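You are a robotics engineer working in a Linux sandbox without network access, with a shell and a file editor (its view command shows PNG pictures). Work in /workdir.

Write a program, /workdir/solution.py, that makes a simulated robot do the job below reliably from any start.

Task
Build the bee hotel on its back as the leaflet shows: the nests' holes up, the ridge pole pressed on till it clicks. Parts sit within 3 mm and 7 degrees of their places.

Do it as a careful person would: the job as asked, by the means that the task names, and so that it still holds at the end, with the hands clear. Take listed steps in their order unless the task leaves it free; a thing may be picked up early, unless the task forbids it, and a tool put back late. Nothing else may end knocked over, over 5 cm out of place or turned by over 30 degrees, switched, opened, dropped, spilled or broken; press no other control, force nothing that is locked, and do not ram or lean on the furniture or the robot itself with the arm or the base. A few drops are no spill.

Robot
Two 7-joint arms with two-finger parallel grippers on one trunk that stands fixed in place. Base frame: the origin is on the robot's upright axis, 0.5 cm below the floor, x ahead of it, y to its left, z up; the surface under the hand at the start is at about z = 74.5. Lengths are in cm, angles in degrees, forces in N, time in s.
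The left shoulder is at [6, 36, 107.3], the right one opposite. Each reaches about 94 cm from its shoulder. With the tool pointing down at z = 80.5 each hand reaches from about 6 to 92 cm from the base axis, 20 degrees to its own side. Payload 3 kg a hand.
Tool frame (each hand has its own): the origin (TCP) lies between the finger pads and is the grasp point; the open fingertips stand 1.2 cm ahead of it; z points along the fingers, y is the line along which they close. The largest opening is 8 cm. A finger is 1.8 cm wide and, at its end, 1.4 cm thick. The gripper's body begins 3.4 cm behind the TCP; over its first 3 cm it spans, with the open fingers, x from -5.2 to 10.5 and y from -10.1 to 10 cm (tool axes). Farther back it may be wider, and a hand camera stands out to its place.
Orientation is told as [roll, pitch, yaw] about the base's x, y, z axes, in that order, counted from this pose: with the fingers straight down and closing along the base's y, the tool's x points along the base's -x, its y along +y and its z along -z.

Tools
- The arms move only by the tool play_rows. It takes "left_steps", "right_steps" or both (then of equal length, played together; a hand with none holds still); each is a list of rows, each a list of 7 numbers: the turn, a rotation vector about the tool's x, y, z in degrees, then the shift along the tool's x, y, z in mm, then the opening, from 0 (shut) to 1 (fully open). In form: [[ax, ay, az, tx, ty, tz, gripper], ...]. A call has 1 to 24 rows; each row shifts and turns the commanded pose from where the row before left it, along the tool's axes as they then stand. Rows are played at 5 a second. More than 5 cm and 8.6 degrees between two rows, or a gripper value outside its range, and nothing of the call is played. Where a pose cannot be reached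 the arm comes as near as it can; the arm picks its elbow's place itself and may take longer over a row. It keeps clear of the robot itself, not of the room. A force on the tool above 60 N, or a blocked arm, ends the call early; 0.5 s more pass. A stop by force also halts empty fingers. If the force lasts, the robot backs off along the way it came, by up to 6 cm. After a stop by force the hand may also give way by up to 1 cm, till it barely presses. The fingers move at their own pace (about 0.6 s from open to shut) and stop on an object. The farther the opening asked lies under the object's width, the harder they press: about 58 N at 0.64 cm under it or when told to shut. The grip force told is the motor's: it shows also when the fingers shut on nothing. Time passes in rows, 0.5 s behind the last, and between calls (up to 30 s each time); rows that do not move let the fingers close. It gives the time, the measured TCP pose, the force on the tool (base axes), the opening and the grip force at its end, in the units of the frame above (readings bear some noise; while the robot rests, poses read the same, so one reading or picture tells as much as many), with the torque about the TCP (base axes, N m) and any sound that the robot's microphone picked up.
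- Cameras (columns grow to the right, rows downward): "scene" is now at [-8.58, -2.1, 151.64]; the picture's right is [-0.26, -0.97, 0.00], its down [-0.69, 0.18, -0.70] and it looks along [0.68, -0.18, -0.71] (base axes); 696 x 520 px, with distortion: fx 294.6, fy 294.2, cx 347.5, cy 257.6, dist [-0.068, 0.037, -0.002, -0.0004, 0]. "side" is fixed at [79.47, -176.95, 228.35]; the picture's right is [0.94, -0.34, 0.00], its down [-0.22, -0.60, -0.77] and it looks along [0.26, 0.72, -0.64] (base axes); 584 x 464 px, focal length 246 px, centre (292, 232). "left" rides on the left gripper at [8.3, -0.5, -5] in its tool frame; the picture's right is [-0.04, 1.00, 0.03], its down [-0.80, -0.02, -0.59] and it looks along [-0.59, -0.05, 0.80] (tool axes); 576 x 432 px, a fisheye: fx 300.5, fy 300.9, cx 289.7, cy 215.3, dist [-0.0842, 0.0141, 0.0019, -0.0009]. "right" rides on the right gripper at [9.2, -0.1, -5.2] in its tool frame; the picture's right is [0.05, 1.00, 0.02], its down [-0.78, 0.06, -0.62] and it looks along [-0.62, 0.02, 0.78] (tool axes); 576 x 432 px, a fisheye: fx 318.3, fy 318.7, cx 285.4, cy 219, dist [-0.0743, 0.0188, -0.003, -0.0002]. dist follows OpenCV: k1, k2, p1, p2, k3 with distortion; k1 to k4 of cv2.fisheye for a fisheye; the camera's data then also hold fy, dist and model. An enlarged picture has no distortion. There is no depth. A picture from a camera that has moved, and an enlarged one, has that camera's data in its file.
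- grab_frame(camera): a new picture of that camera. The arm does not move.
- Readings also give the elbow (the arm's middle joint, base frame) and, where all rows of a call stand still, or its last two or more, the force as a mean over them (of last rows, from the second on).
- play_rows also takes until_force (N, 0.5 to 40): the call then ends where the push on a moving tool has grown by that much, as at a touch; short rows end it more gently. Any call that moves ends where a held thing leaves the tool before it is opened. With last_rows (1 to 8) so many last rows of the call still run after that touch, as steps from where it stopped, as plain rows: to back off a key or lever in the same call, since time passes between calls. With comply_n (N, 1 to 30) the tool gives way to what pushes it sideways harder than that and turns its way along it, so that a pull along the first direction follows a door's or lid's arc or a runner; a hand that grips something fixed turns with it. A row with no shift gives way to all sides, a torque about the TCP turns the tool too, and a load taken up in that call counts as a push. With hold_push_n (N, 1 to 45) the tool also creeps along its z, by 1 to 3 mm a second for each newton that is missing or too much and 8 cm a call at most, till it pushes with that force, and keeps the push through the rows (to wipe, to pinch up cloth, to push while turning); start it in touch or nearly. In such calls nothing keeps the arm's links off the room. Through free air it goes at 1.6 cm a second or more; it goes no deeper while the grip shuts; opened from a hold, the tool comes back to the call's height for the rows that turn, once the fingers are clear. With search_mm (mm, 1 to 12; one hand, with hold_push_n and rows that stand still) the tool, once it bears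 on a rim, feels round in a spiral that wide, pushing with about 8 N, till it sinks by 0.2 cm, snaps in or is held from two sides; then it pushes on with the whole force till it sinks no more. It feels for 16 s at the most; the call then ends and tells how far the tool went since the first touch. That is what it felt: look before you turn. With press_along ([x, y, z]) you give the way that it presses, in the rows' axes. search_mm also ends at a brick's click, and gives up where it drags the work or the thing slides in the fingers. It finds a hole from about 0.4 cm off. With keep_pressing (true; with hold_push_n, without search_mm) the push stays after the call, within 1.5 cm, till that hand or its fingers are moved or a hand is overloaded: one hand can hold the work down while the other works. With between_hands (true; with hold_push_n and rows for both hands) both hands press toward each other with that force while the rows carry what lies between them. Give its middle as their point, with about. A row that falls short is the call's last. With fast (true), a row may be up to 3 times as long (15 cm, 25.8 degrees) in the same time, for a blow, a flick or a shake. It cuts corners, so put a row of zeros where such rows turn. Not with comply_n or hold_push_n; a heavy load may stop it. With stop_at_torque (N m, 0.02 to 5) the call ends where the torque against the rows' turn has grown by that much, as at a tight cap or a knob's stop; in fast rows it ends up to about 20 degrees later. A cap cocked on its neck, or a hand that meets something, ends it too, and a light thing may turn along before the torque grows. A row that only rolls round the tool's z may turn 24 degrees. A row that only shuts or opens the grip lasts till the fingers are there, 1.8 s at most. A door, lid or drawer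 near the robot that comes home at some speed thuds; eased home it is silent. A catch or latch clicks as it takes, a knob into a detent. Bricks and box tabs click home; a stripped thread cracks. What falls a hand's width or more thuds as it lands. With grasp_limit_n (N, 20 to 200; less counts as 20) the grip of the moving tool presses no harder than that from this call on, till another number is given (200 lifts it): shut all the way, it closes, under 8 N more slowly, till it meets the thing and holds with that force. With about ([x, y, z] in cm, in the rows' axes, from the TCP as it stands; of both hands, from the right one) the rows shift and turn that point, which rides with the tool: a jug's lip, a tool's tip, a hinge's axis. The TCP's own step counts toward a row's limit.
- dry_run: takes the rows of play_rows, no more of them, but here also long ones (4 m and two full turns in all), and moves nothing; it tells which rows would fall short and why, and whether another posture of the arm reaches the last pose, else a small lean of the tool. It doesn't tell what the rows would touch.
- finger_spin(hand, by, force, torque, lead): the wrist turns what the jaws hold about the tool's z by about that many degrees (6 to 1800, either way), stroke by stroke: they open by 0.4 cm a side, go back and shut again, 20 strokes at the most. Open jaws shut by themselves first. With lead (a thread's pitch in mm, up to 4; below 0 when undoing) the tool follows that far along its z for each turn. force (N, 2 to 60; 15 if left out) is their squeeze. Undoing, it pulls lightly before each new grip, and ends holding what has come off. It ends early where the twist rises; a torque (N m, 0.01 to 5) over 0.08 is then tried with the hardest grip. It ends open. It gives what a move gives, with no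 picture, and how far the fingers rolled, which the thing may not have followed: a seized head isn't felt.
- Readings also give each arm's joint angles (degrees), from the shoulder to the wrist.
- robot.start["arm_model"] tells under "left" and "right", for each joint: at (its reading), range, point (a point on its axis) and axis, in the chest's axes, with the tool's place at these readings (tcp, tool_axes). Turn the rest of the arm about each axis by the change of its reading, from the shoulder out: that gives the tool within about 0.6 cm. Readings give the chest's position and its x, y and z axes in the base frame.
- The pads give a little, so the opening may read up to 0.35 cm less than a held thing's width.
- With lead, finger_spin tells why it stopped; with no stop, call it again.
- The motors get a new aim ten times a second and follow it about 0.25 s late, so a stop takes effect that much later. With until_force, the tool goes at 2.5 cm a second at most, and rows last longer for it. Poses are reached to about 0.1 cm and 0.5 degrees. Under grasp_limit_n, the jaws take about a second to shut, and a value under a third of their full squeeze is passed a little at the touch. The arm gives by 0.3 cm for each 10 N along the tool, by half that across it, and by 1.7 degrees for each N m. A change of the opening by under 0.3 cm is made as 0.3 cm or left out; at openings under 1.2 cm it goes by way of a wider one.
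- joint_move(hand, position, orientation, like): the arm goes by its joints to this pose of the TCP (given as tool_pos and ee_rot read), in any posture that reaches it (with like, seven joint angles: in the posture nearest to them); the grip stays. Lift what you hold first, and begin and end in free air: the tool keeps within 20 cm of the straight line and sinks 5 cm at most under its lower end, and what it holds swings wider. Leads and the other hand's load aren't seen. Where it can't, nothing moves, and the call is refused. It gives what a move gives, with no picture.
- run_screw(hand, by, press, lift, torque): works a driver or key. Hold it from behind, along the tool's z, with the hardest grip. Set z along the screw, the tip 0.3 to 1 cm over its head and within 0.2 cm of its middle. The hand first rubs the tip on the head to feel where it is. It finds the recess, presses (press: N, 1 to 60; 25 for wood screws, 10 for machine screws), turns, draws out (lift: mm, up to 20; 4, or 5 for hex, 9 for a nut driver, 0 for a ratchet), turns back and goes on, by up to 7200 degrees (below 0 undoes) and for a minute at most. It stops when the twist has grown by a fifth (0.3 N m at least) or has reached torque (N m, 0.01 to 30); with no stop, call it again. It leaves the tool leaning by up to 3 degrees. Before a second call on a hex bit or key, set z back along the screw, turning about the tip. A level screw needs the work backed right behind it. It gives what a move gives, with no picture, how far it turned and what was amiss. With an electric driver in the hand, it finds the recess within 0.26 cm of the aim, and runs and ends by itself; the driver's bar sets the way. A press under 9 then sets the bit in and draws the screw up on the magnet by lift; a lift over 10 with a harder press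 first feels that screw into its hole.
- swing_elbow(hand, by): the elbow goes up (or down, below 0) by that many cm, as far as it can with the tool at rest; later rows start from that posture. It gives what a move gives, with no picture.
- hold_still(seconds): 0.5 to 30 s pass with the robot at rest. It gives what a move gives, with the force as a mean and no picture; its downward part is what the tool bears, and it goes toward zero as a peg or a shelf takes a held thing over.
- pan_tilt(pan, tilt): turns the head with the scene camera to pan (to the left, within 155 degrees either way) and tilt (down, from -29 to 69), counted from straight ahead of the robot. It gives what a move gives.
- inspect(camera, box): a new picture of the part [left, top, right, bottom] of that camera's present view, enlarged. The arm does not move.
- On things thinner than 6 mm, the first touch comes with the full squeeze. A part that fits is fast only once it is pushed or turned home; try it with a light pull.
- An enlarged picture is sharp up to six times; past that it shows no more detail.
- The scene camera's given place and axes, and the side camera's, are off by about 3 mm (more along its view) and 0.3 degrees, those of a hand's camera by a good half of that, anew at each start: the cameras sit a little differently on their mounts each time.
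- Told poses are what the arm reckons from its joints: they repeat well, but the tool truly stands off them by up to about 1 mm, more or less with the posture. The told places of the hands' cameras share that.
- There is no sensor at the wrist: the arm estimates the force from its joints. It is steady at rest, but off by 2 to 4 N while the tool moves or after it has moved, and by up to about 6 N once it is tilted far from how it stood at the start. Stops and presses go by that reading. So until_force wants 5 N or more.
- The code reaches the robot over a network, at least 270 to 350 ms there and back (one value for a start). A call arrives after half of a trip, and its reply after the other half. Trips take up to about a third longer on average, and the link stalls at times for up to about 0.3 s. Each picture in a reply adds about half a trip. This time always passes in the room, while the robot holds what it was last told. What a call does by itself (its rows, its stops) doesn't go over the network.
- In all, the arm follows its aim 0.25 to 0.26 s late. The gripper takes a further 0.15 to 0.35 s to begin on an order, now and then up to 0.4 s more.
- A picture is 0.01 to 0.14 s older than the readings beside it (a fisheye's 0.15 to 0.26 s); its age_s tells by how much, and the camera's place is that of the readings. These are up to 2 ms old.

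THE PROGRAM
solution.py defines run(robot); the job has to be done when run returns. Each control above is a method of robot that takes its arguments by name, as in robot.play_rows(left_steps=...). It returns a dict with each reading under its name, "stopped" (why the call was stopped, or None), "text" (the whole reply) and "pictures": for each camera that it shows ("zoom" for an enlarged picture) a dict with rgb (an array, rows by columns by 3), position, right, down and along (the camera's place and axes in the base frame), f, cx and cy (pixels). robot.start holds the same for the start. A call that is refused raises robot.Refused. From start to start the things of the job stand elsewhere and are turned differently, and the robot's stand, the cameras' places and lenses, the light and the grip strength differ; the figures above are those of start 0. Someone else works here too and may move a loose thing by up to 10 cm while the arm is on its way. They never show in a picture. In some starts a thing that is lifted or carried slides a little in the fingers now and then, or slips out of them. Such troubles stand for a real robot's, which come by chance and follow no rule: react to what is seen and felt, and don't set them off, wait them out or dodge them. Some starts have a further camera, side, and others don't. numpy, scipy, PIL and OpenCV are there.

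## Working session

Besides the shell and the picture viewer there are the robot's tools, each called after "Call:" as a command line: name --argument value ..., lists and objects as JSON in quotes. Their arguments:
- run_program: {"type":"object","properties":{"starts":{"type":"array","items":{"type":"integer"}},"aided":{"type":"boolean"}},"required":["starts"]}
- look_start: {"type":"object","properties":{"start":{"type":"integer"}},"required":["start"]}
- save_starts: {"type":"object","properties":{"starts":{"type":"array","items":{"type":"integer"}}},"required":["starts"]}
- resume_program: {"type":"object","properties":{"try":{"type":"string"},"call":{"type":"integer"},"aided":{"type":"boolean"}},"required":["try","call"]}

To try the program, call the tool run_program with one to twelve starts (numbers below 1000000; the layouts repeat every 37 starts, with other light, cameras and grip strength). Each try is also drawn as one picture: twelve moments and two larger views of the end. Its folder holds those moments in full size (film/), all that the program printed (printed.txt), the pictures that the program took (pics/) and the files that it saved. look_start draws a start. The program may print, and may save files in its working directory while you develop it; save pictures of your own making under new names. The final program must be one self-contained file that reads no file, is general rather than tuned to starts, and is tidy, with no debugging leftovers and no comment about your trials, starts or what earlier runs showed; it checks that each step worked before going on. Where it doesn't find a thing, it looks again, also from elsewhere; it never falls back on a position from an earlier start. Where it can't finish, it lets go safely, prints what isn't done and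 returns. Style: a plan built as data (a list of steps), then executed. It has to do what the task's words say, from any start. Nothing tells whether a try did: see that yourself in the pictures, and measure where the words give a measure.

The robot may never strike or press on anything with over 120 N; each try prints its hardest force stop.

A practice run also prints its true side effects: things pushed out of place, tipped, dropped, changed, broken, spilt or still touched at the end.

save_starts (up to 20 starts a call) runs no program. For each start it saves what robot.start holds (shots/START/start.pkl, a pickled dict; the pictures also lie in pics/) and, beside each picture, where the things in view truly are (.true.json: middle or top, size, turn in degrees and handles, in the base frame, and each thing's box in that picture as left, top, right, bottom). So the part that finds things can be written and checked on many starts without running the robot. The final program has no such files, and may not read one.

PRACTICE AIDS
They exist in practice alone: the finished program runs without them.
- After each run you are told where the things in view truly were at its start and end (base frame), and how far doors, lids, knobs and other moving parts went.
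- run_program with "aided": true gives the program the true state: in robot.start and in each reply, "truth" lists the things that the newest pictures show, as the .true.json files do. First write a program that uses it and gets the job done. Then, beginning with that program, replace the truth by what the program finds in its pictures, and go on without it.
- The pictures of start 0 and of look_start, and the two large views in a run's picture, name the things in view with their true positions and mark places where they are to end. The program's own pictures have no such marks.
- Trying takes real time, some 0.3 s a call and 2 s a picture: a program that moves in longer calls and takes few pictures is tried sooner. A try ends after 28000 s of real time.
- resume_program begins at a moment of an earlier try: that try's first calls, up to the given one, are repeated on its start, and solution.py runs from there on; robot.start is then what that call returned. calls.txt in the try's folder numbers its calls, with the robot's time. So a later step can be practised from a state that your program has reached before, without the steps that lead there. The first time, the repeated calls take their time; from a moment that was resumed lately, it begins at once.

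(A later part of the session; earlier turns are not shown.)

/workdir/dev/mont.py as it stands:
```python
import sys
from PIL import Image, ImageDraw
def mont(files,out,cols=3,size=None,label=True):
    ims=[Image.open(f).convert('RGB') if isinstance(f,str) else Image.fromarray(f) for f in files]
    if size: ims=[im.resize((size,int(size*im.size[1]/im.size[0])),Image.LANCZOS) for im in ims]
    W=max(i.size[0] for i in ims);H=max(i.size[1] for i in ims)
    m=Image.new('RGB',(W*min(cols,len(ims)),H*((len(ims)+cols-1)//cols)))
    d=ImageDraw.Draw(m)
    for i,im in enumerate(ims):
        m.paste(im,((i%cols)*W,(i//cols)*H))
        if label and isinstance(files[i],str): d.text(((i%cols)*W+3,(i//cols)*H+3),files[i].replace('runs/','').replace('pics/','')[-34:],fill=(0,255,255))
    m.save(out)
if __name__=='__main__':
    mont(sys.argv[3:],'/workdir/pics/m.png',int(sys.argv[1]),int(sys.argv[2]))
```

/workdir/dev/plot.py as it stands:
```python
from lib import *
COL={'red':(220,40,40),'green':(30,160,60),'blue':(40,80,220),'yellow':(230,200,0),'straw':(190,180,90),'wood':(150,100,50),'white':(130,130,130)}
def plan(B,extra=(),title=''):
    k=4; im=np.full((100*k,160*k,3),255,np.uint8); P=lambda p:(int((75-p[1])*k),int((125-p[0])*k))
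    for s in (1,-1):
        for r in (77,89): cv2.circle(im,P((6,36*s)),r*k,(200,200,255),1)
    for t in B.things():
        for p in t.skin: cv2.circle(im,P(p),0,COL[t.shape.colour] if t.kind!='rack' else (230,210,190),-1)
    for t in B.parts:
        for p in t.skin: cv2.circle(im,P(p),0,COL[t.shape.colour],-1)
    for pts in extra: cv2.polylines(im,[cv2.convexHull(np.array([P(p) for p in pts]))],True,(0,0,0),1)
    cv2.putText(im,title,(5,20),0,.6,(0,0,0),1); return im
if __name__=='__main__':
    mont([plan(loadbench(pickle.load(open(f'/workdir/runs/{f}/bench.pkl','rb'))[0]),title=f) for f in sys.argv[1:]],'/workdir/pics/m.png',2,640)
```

View /workdir/runs/013_start88/film.png

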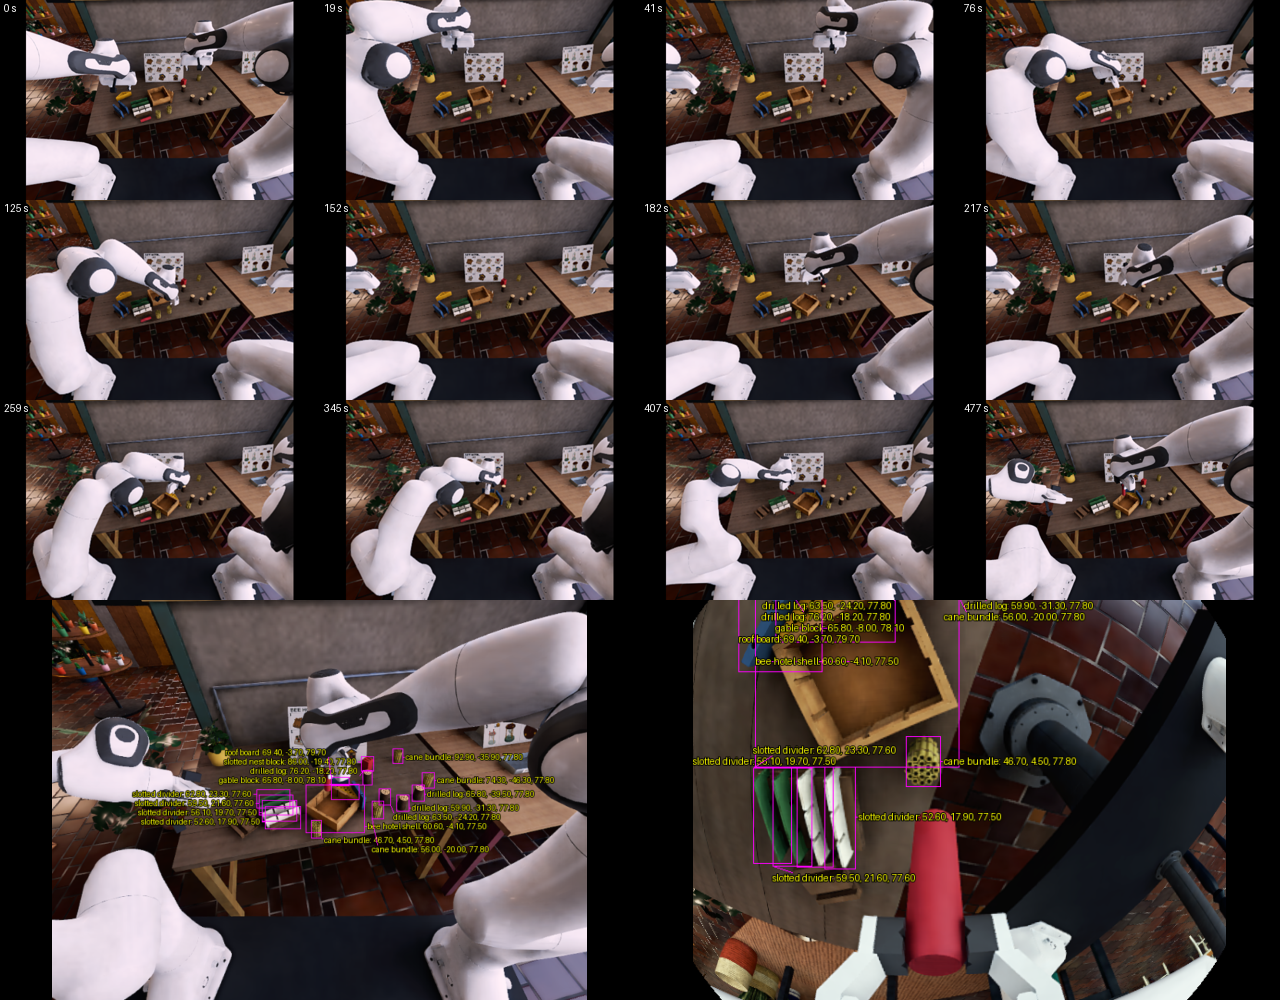

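```bash
cd /workdir/dev; cat lib.py; cat t10.py; python3 -c "
import pickle
for n in (52,53,54):
    d=pickle.load(open('../runs/013_start88/v%03d.pkl'%n,'rb')); print(d['side'],d['joints'])
s=pickle.load(open('../shots/0/start.pkl','rb'))
for j in s['arm_model']['left']['joints'] if 'joints' in s['arm_model']['left'] else s['arm_model']['left'].items(): print(j)
"
```

```text
import glob,json,sys,time,os,pickle,types
sys.path.insert(0,'/workdir/dev')
from mont import mont
for _f in sorted(glob.glob('/workdir/src/[a-y]_*.py')): exec(compile(open(_f).read(),_f,'exec'))
np.set_printoptions(precision=2,suppress=True,linewidth=160)
class FakeArm:
    def __init__(s): s.lens_fix=np.eye(4)
class NoHand:
    def hides(s,e,p): return np.zeros(len(p),bool)
def oldview(png,arm):
    c=json.load(open(png[:-4]+'.json')); c['rgb']=cv2.imread(png)[...,::-1].copy()
    told=pose(c['position'],np.column_stack([c[k] for k in ('right','down','along')]))
    told[:3,:3]=Rotation.from_matrix(told[:3,:3]).as_matrix()
    v=View(c,arm,told@pose((0,0,-60)),8.); v.name=png; return v
def truth(s):
    seen={}
    for f in glob.glob(f'/workdir/shots/{s%37}/pics/*.true.json'):
        for t in json.load(open(f))['things']: seen[(t['name'],tuple(t['centre']))]=t
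    return list(seen.values())
def nearest(view,px,n,w):
    o,c=view.crossings(px,n,w); i=np.arange(len(px)),(c*np.exp(-(o/w)**2)).argmax(1); return o[i],c[i]
def draw(view,things,others=(),k=1,crop=False,gamma=.7):
    im=(255*(np.asarray(view.picture['rgb'])/255.)**gamma).astype('uint8')
    im=cv2.resize(im,None,fx=k,fy=k,interpolation=cv2.INTER_CUBIC); al=[]
    for t in things:
        p,px,n,_=view.edges(t,[o for o in [*things,*others] if o is not t])
        if not len(p): continue
        off,cl=nearest(view,px,n,3)
        for q,o,c in zip(px,off,cl):
            cv2.circle(im,tuple(np.round(((q+.5)*k-.5)*16).astype(int).tolist()),22,(0,255,255) if abs(o)<1.2 and c>.4 else (255,0,255),-1,cv2.LINE_AA,4)
        al.append(px)
    if crop and al:
        a=np.vstack(al)*k; c=(a.min(0)+a.max(0))/2; r=np.ptp(a,axis=0).max()/2+12*k
        im=cv2.getRectSubPix(im,(int(2*r),int(2*r)),tuple(map(float,c)))
    return im
def desc(T): return '(%.2f %.2f %.2f | yaw %.1f tilt %.1f)'%(*T[:3,3],heading(T[:3,0]),np.degrees(np.arccos(np.clip(T[2,2],-1,1))))

class OffArm(Arm):
    def __init__(s,side):
        s.side=side; s.sign=1 if side=='left' else -1; s.shoulder=np.array([6,36*s.sign,107.3]); s.lens_fix=np.eye(4); s.asked=8.; s.load=None; s.mishaps=[]
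def loadviews(folder,numbers=None,fix=False):
    arms={h:OffArm(h) for h in ('left','right')}; out=[]
    fs=sorted(glob.glob(folder+'/**/v[0-9][0-9][0-9].pkl',recursive=True))
    for f in fs:
        n=int(f[-7:-4])
        if numbers is not None and n not in numbers and n>1: continue
        d=pickle.load(open(f,'rb')); d['picture']['rgb']=cv2.imdecode(d['picture']['rgb'],1); a=arms[d['side']]
        v=View(d['picture'],a,d['tool'],d['opening']); v.number=n; v.tag=d['tag']; v.d=d
        if not hasattr(a,'sight'): a.sight=v
        if fix: a.lens_fix=d['lens_fix']
        if numbers is None or n in numbers: out.append(v)
    return out,arms

def loadbench(st,B=None):
    B=B or Bench(); mk=lambda t: Thing(t[0],B.shapes[t[0]],t[1],t[2]) if t else None
    B.table=st['table']; B.shell=mk(st['shell']); B.leaflet=mk(st['leaflet']); B.parts=[]; B.footprints=st['footprints']
    B.racks=[Thing('rack',B.cheeks['roof board' if t[3]<10 else 'white divider'],t[1],t[2]) for t in st['racks']]
    for t in st['parts']:
        p=mk(t); p.seat=t[4]; p.rack=B.racks[t[5]] if t[5] is not None else None; B.parts.append(p)
    return B
from lib import *
from t8 import simulate
from plot import plan
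ims=[]
for f in sys.argv[1:]:
    st,fx=pickle.load(open(f'/workdir/runs/{f}/bench.pkl','rb')); B=loadbench(st); arms=[OffArm('left'),OffArm('right')]
    B.footprints=np.vstack([B.footprints,B.shell.place(B.shell.shape.corners)[:,:2]])
    t0=time.time(); d=plan_drag(B,arms,PLAN); t1=time.time()-t0
    ims.append(plan(B,[B.shell.copy(d.way[-1]).skin] if d else [],f))
    msg=''
    if d:
        msg='%s %.0f %s %s'%((d.way[-1]-B.shell.at)[:2,3],turn_between(B.shell.at,d.way[-1])[2],d.grip.arm.side,[p.kind[:4] for p in d.in_the_way])
        for p in d.in_the_way:
            P=Planner(B,arms,p,d.swept); h=P.to_table(P.grips(p.at),cheapest)
            if h: p.at=h.goal
            else: msg+=' STUCK'
        B.shift_shell(d.way[-1])
    print(f,'%.0fs'%t1,msg,'|',simulate(B,False),flush=True)
mont(ims,'/workdir/pics/m.png',3,500)
left [-16.7  64.6  49.6  78.1 -51.5  60.9 -78.1]
left [   1.     3.8   30.9  149.4  148.7   65.5 -168.2]
right [-9.000e-01 -3.000e-01  4.180e+01  1.142e+02 -1.000e-01  6.600e+01
 -7.890e+01]
('at', [26.42, 27.45, 4.92, 90.92, -2.59, 61.74, 32.03])
('range', [[-164.0, 164.0], [-99.0, 99.0], [-164.0, 164.0], [6.0, 174.0], [-164.0, 164.0], [-33.0, 179.0], [-209.0, 119.0]])
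('point', [[6.0, 36.0, 0.0], [6.0, 36.0, 0.0], [19.04, 29.52, 28.04], [25.26, 25.64, 24.25], [57.45, 5.96, 13.34], [57.45, 5.96, 13.34], [64.91, 1.29, 2.64]])
('axis', [[0.0, 0.0, -1.0], [0.4449, 0.8956, 0.0], [-0.4128, 0.2051, -0.8874], [0.5115, 0.8584, -0.0396], [-0.747, 0.4669, 0.4734], [0.5302, 0.8479, 0.0003], [-0.0003, -0.0002, 1.0]])
('slides', [False, False, False, False, False, False, False])
('tcp', [64.92, 1.3, -7.36])
('tool_axes', [[-1.0, -0.0003, -0.0003], [-0.0003, 1.0, 0.0002], [0.0003, 0.0002, -1.0]])
```

```bash
cd /workdir/dev; cat t8.py plot.py; python3 plot.py L/1 L/8 L/10 L/13 L/19 L/23 L/25 L/14 L/29
```

```text
from lib import *
def simulate(B,verbose=True):
    arms=[OffArm('left'),OffArm('right')]; total=0; out=[]
    for step in PLAN:
        for n in range(5):
            t0=time.time(); hop=None
            for part in sorted(B.loose(step.kind),key=lambda p:(not any(a.load is p for a in arms),gap(p.at,B.shell.at))):
                part.known_way_up=True; hop=Planner(B,arms,part).next_hop(step,next((a.grip for a in arms if a.load is part),None))
                if hop: break
            if not hop: out.append(step.kind+':FAIL'); break
            a=hop.grip.arm; tl=part.at@inverse(hop.grip.hold)
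            if verbose: print('%-14s'%step.kind,part.middle,hop.to,a.side,'cost %.1f short %.2f pitch %.0f'%(hop.cost,hop.short,np.degrees(np.arcsin(tl[2,0]))),desc(hop.goal),'%.1fs'%(time.time()-t0))
            out.append('%s%s%.0f'%(step.kind[0],a.side[0].upper() if hop.to=='seat' else '>'+hop.to[0],hop.cost))
            a.load=None
            if hop.to=='seat': part.seat=hop.goal; B.shift_shell(B.shell.at); break
            part.at=hop.goal
            if hop.to=='hand': hop.next.arm.load=part; hop.next.arm.grip=hop.next._replace(cost=0)
    return ' '.join(out)
if __name__=='__main__':
  for f in sys.argv[1:]:
    st,fx=pickle.load(open(f'/workdir/runs/{f}/bench.pkl','rb')); print(f,simulate(loadbench(st),len(sys.argv)==2))
from lib import *
COL={'red':(220,40,40),'green':(30,160,60),'blue':(40,80,220),'yellow':(230,200,0),'straw':(190,180,90),'wood':(150,100,50),'white':(130,130,130)}
def plan(B,extra=(),title=''):
    k=4; im=np.full((100*k,160*k,3),255,np.uint8); P=lambda p:(int((75-p[1])*k),int((125-p[0])*k))
    for s in (1,-1):
        for r in (77,89): cv2.circle(im,P((6,36*s)),r*k,(200,200,255),1)
    for t in B.things():
        for p in t.skin: cv2.circle(im,P(p),0,COL[t.shape.colour] if t.kind!='rack' else (230,210,190),-1)
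    for t in B.parts:
        for p in t.skin: cv2.circle(im,P(p),0,COL[t.shape.colour],-1)
    for pts in extra: cv2.polylines(im,[cv2.convexHull(np.array([P(p) for p in pts]))],True,(0,0,0),1)
    cv2.putText(im,title,(5,20),0,.6,(0,0,0),1); return im
if __name__=='__main__':
    mont([plan(loadbench(pickle.load(open(f'/workdir/runs/{f}/bench.pkl','rb'))[0]),title=f) for f in sys.argv[1:]],'/workdir/pics/m.png',2,640)
```

View /workdir/pics/m.png

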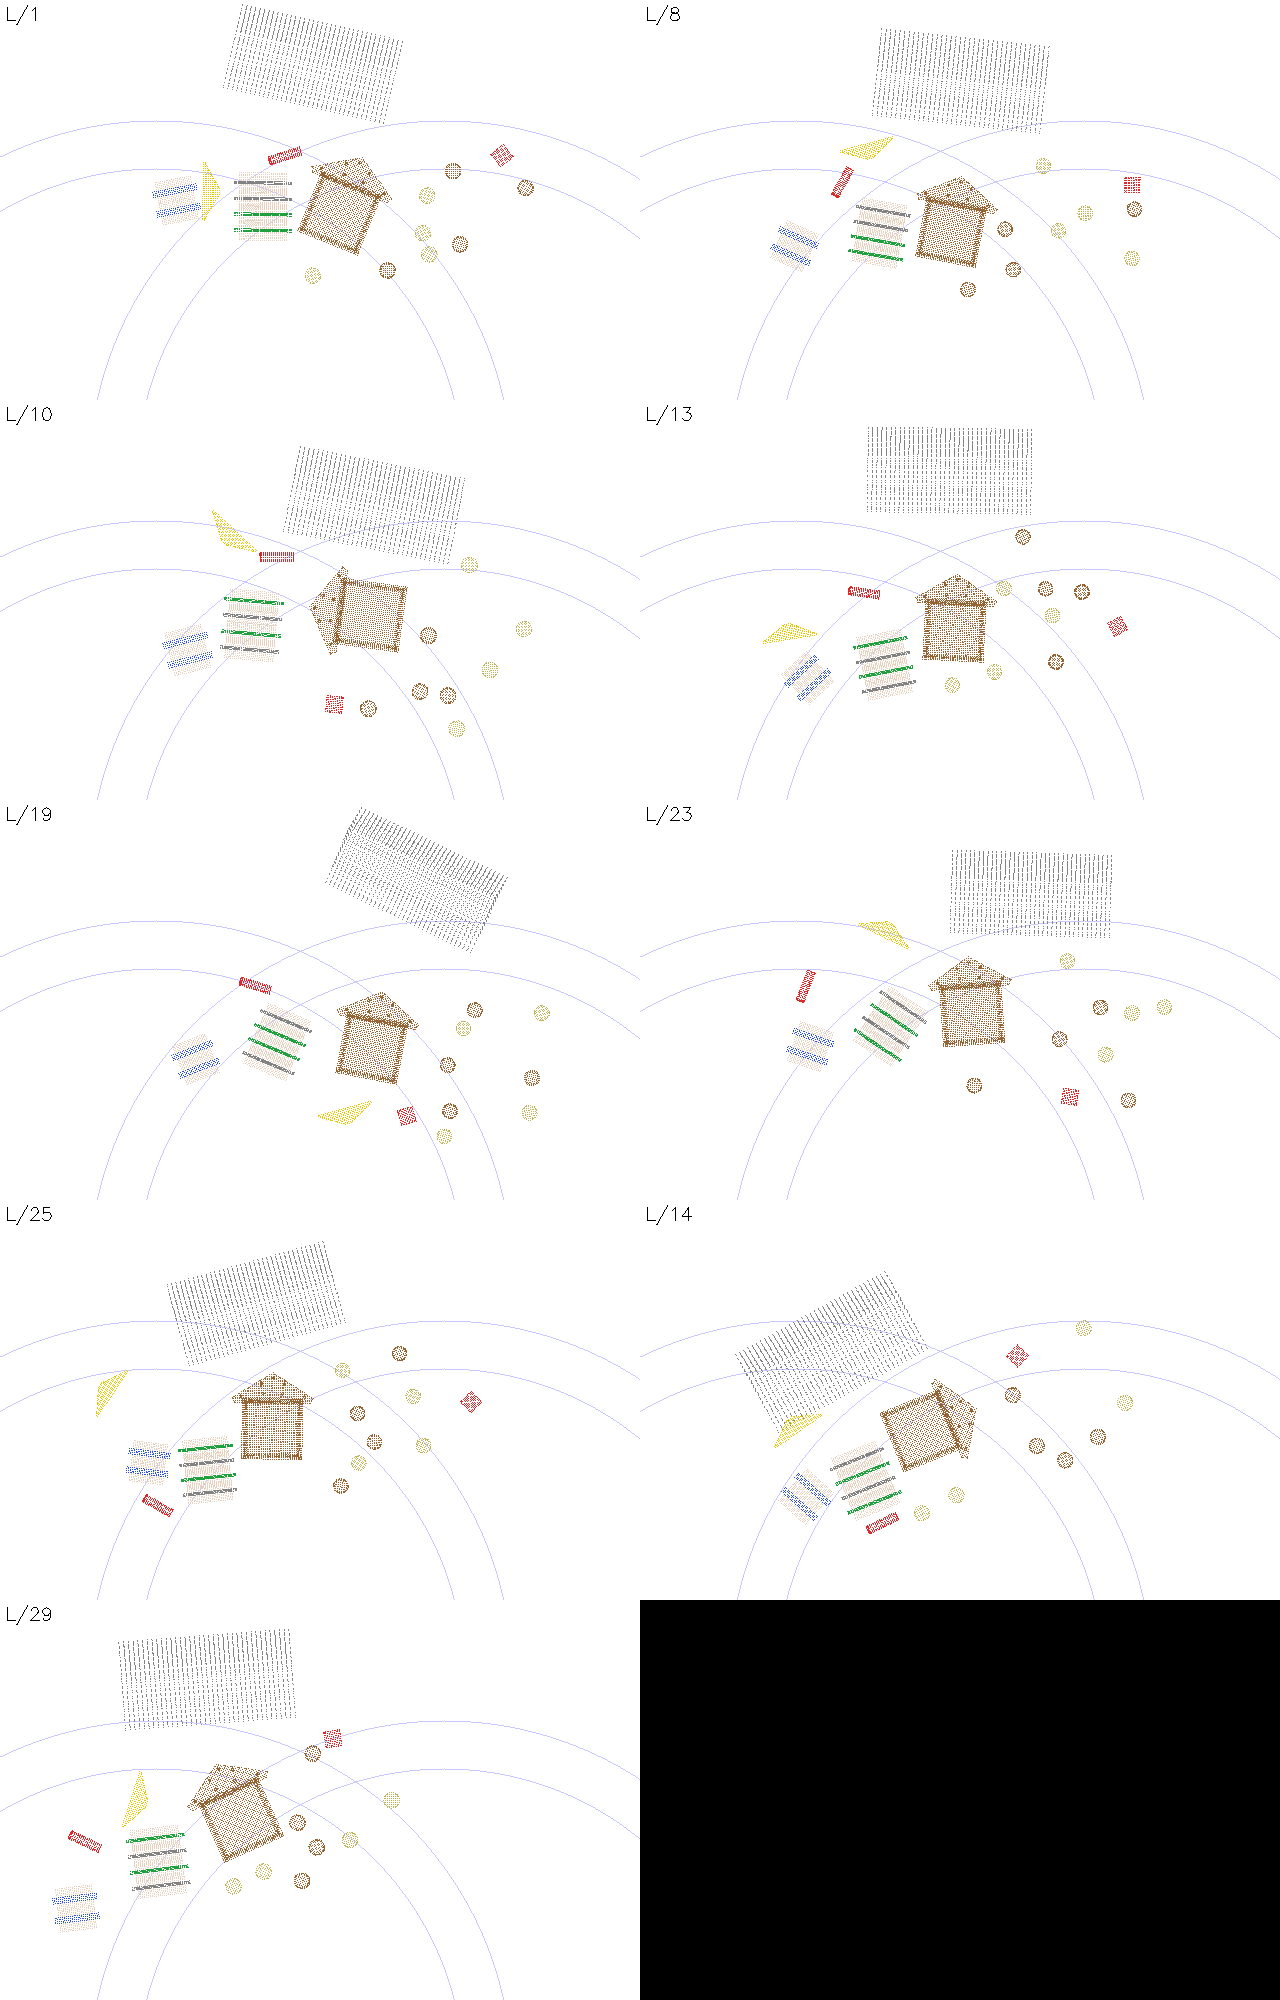

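```bash
cd /workdir/dev; cat show.py; python3 show.py 013_start88 48 49 50 52
```

```text
from lib import *
# show.py RUN n n n ... : views with the model as known at the NEXT view (or own state with 'o')
folder='/workdir/runs/'+sys.argv[1]; ims=[]
for a in sys.argv[2:]:
    n=int(a.rstrip('r')); vs,arms=loadviews(folder,[n],fix=True); v=vs[-1]; B=loadbench(v.d['state'])
    ims.append(draw(v,[] if a.endswith('r') else [t for t in B.things() if t.kind not in('rack','leaflet')],B.racks)); cv2.putText(ims[-1],a,(5,25),0,.8,(255,255,0),2)
mont(ims,'/workdir/pics/m.png',3 if len(ims)>4 else 2,500 if len(ims)>4 else 640)
```

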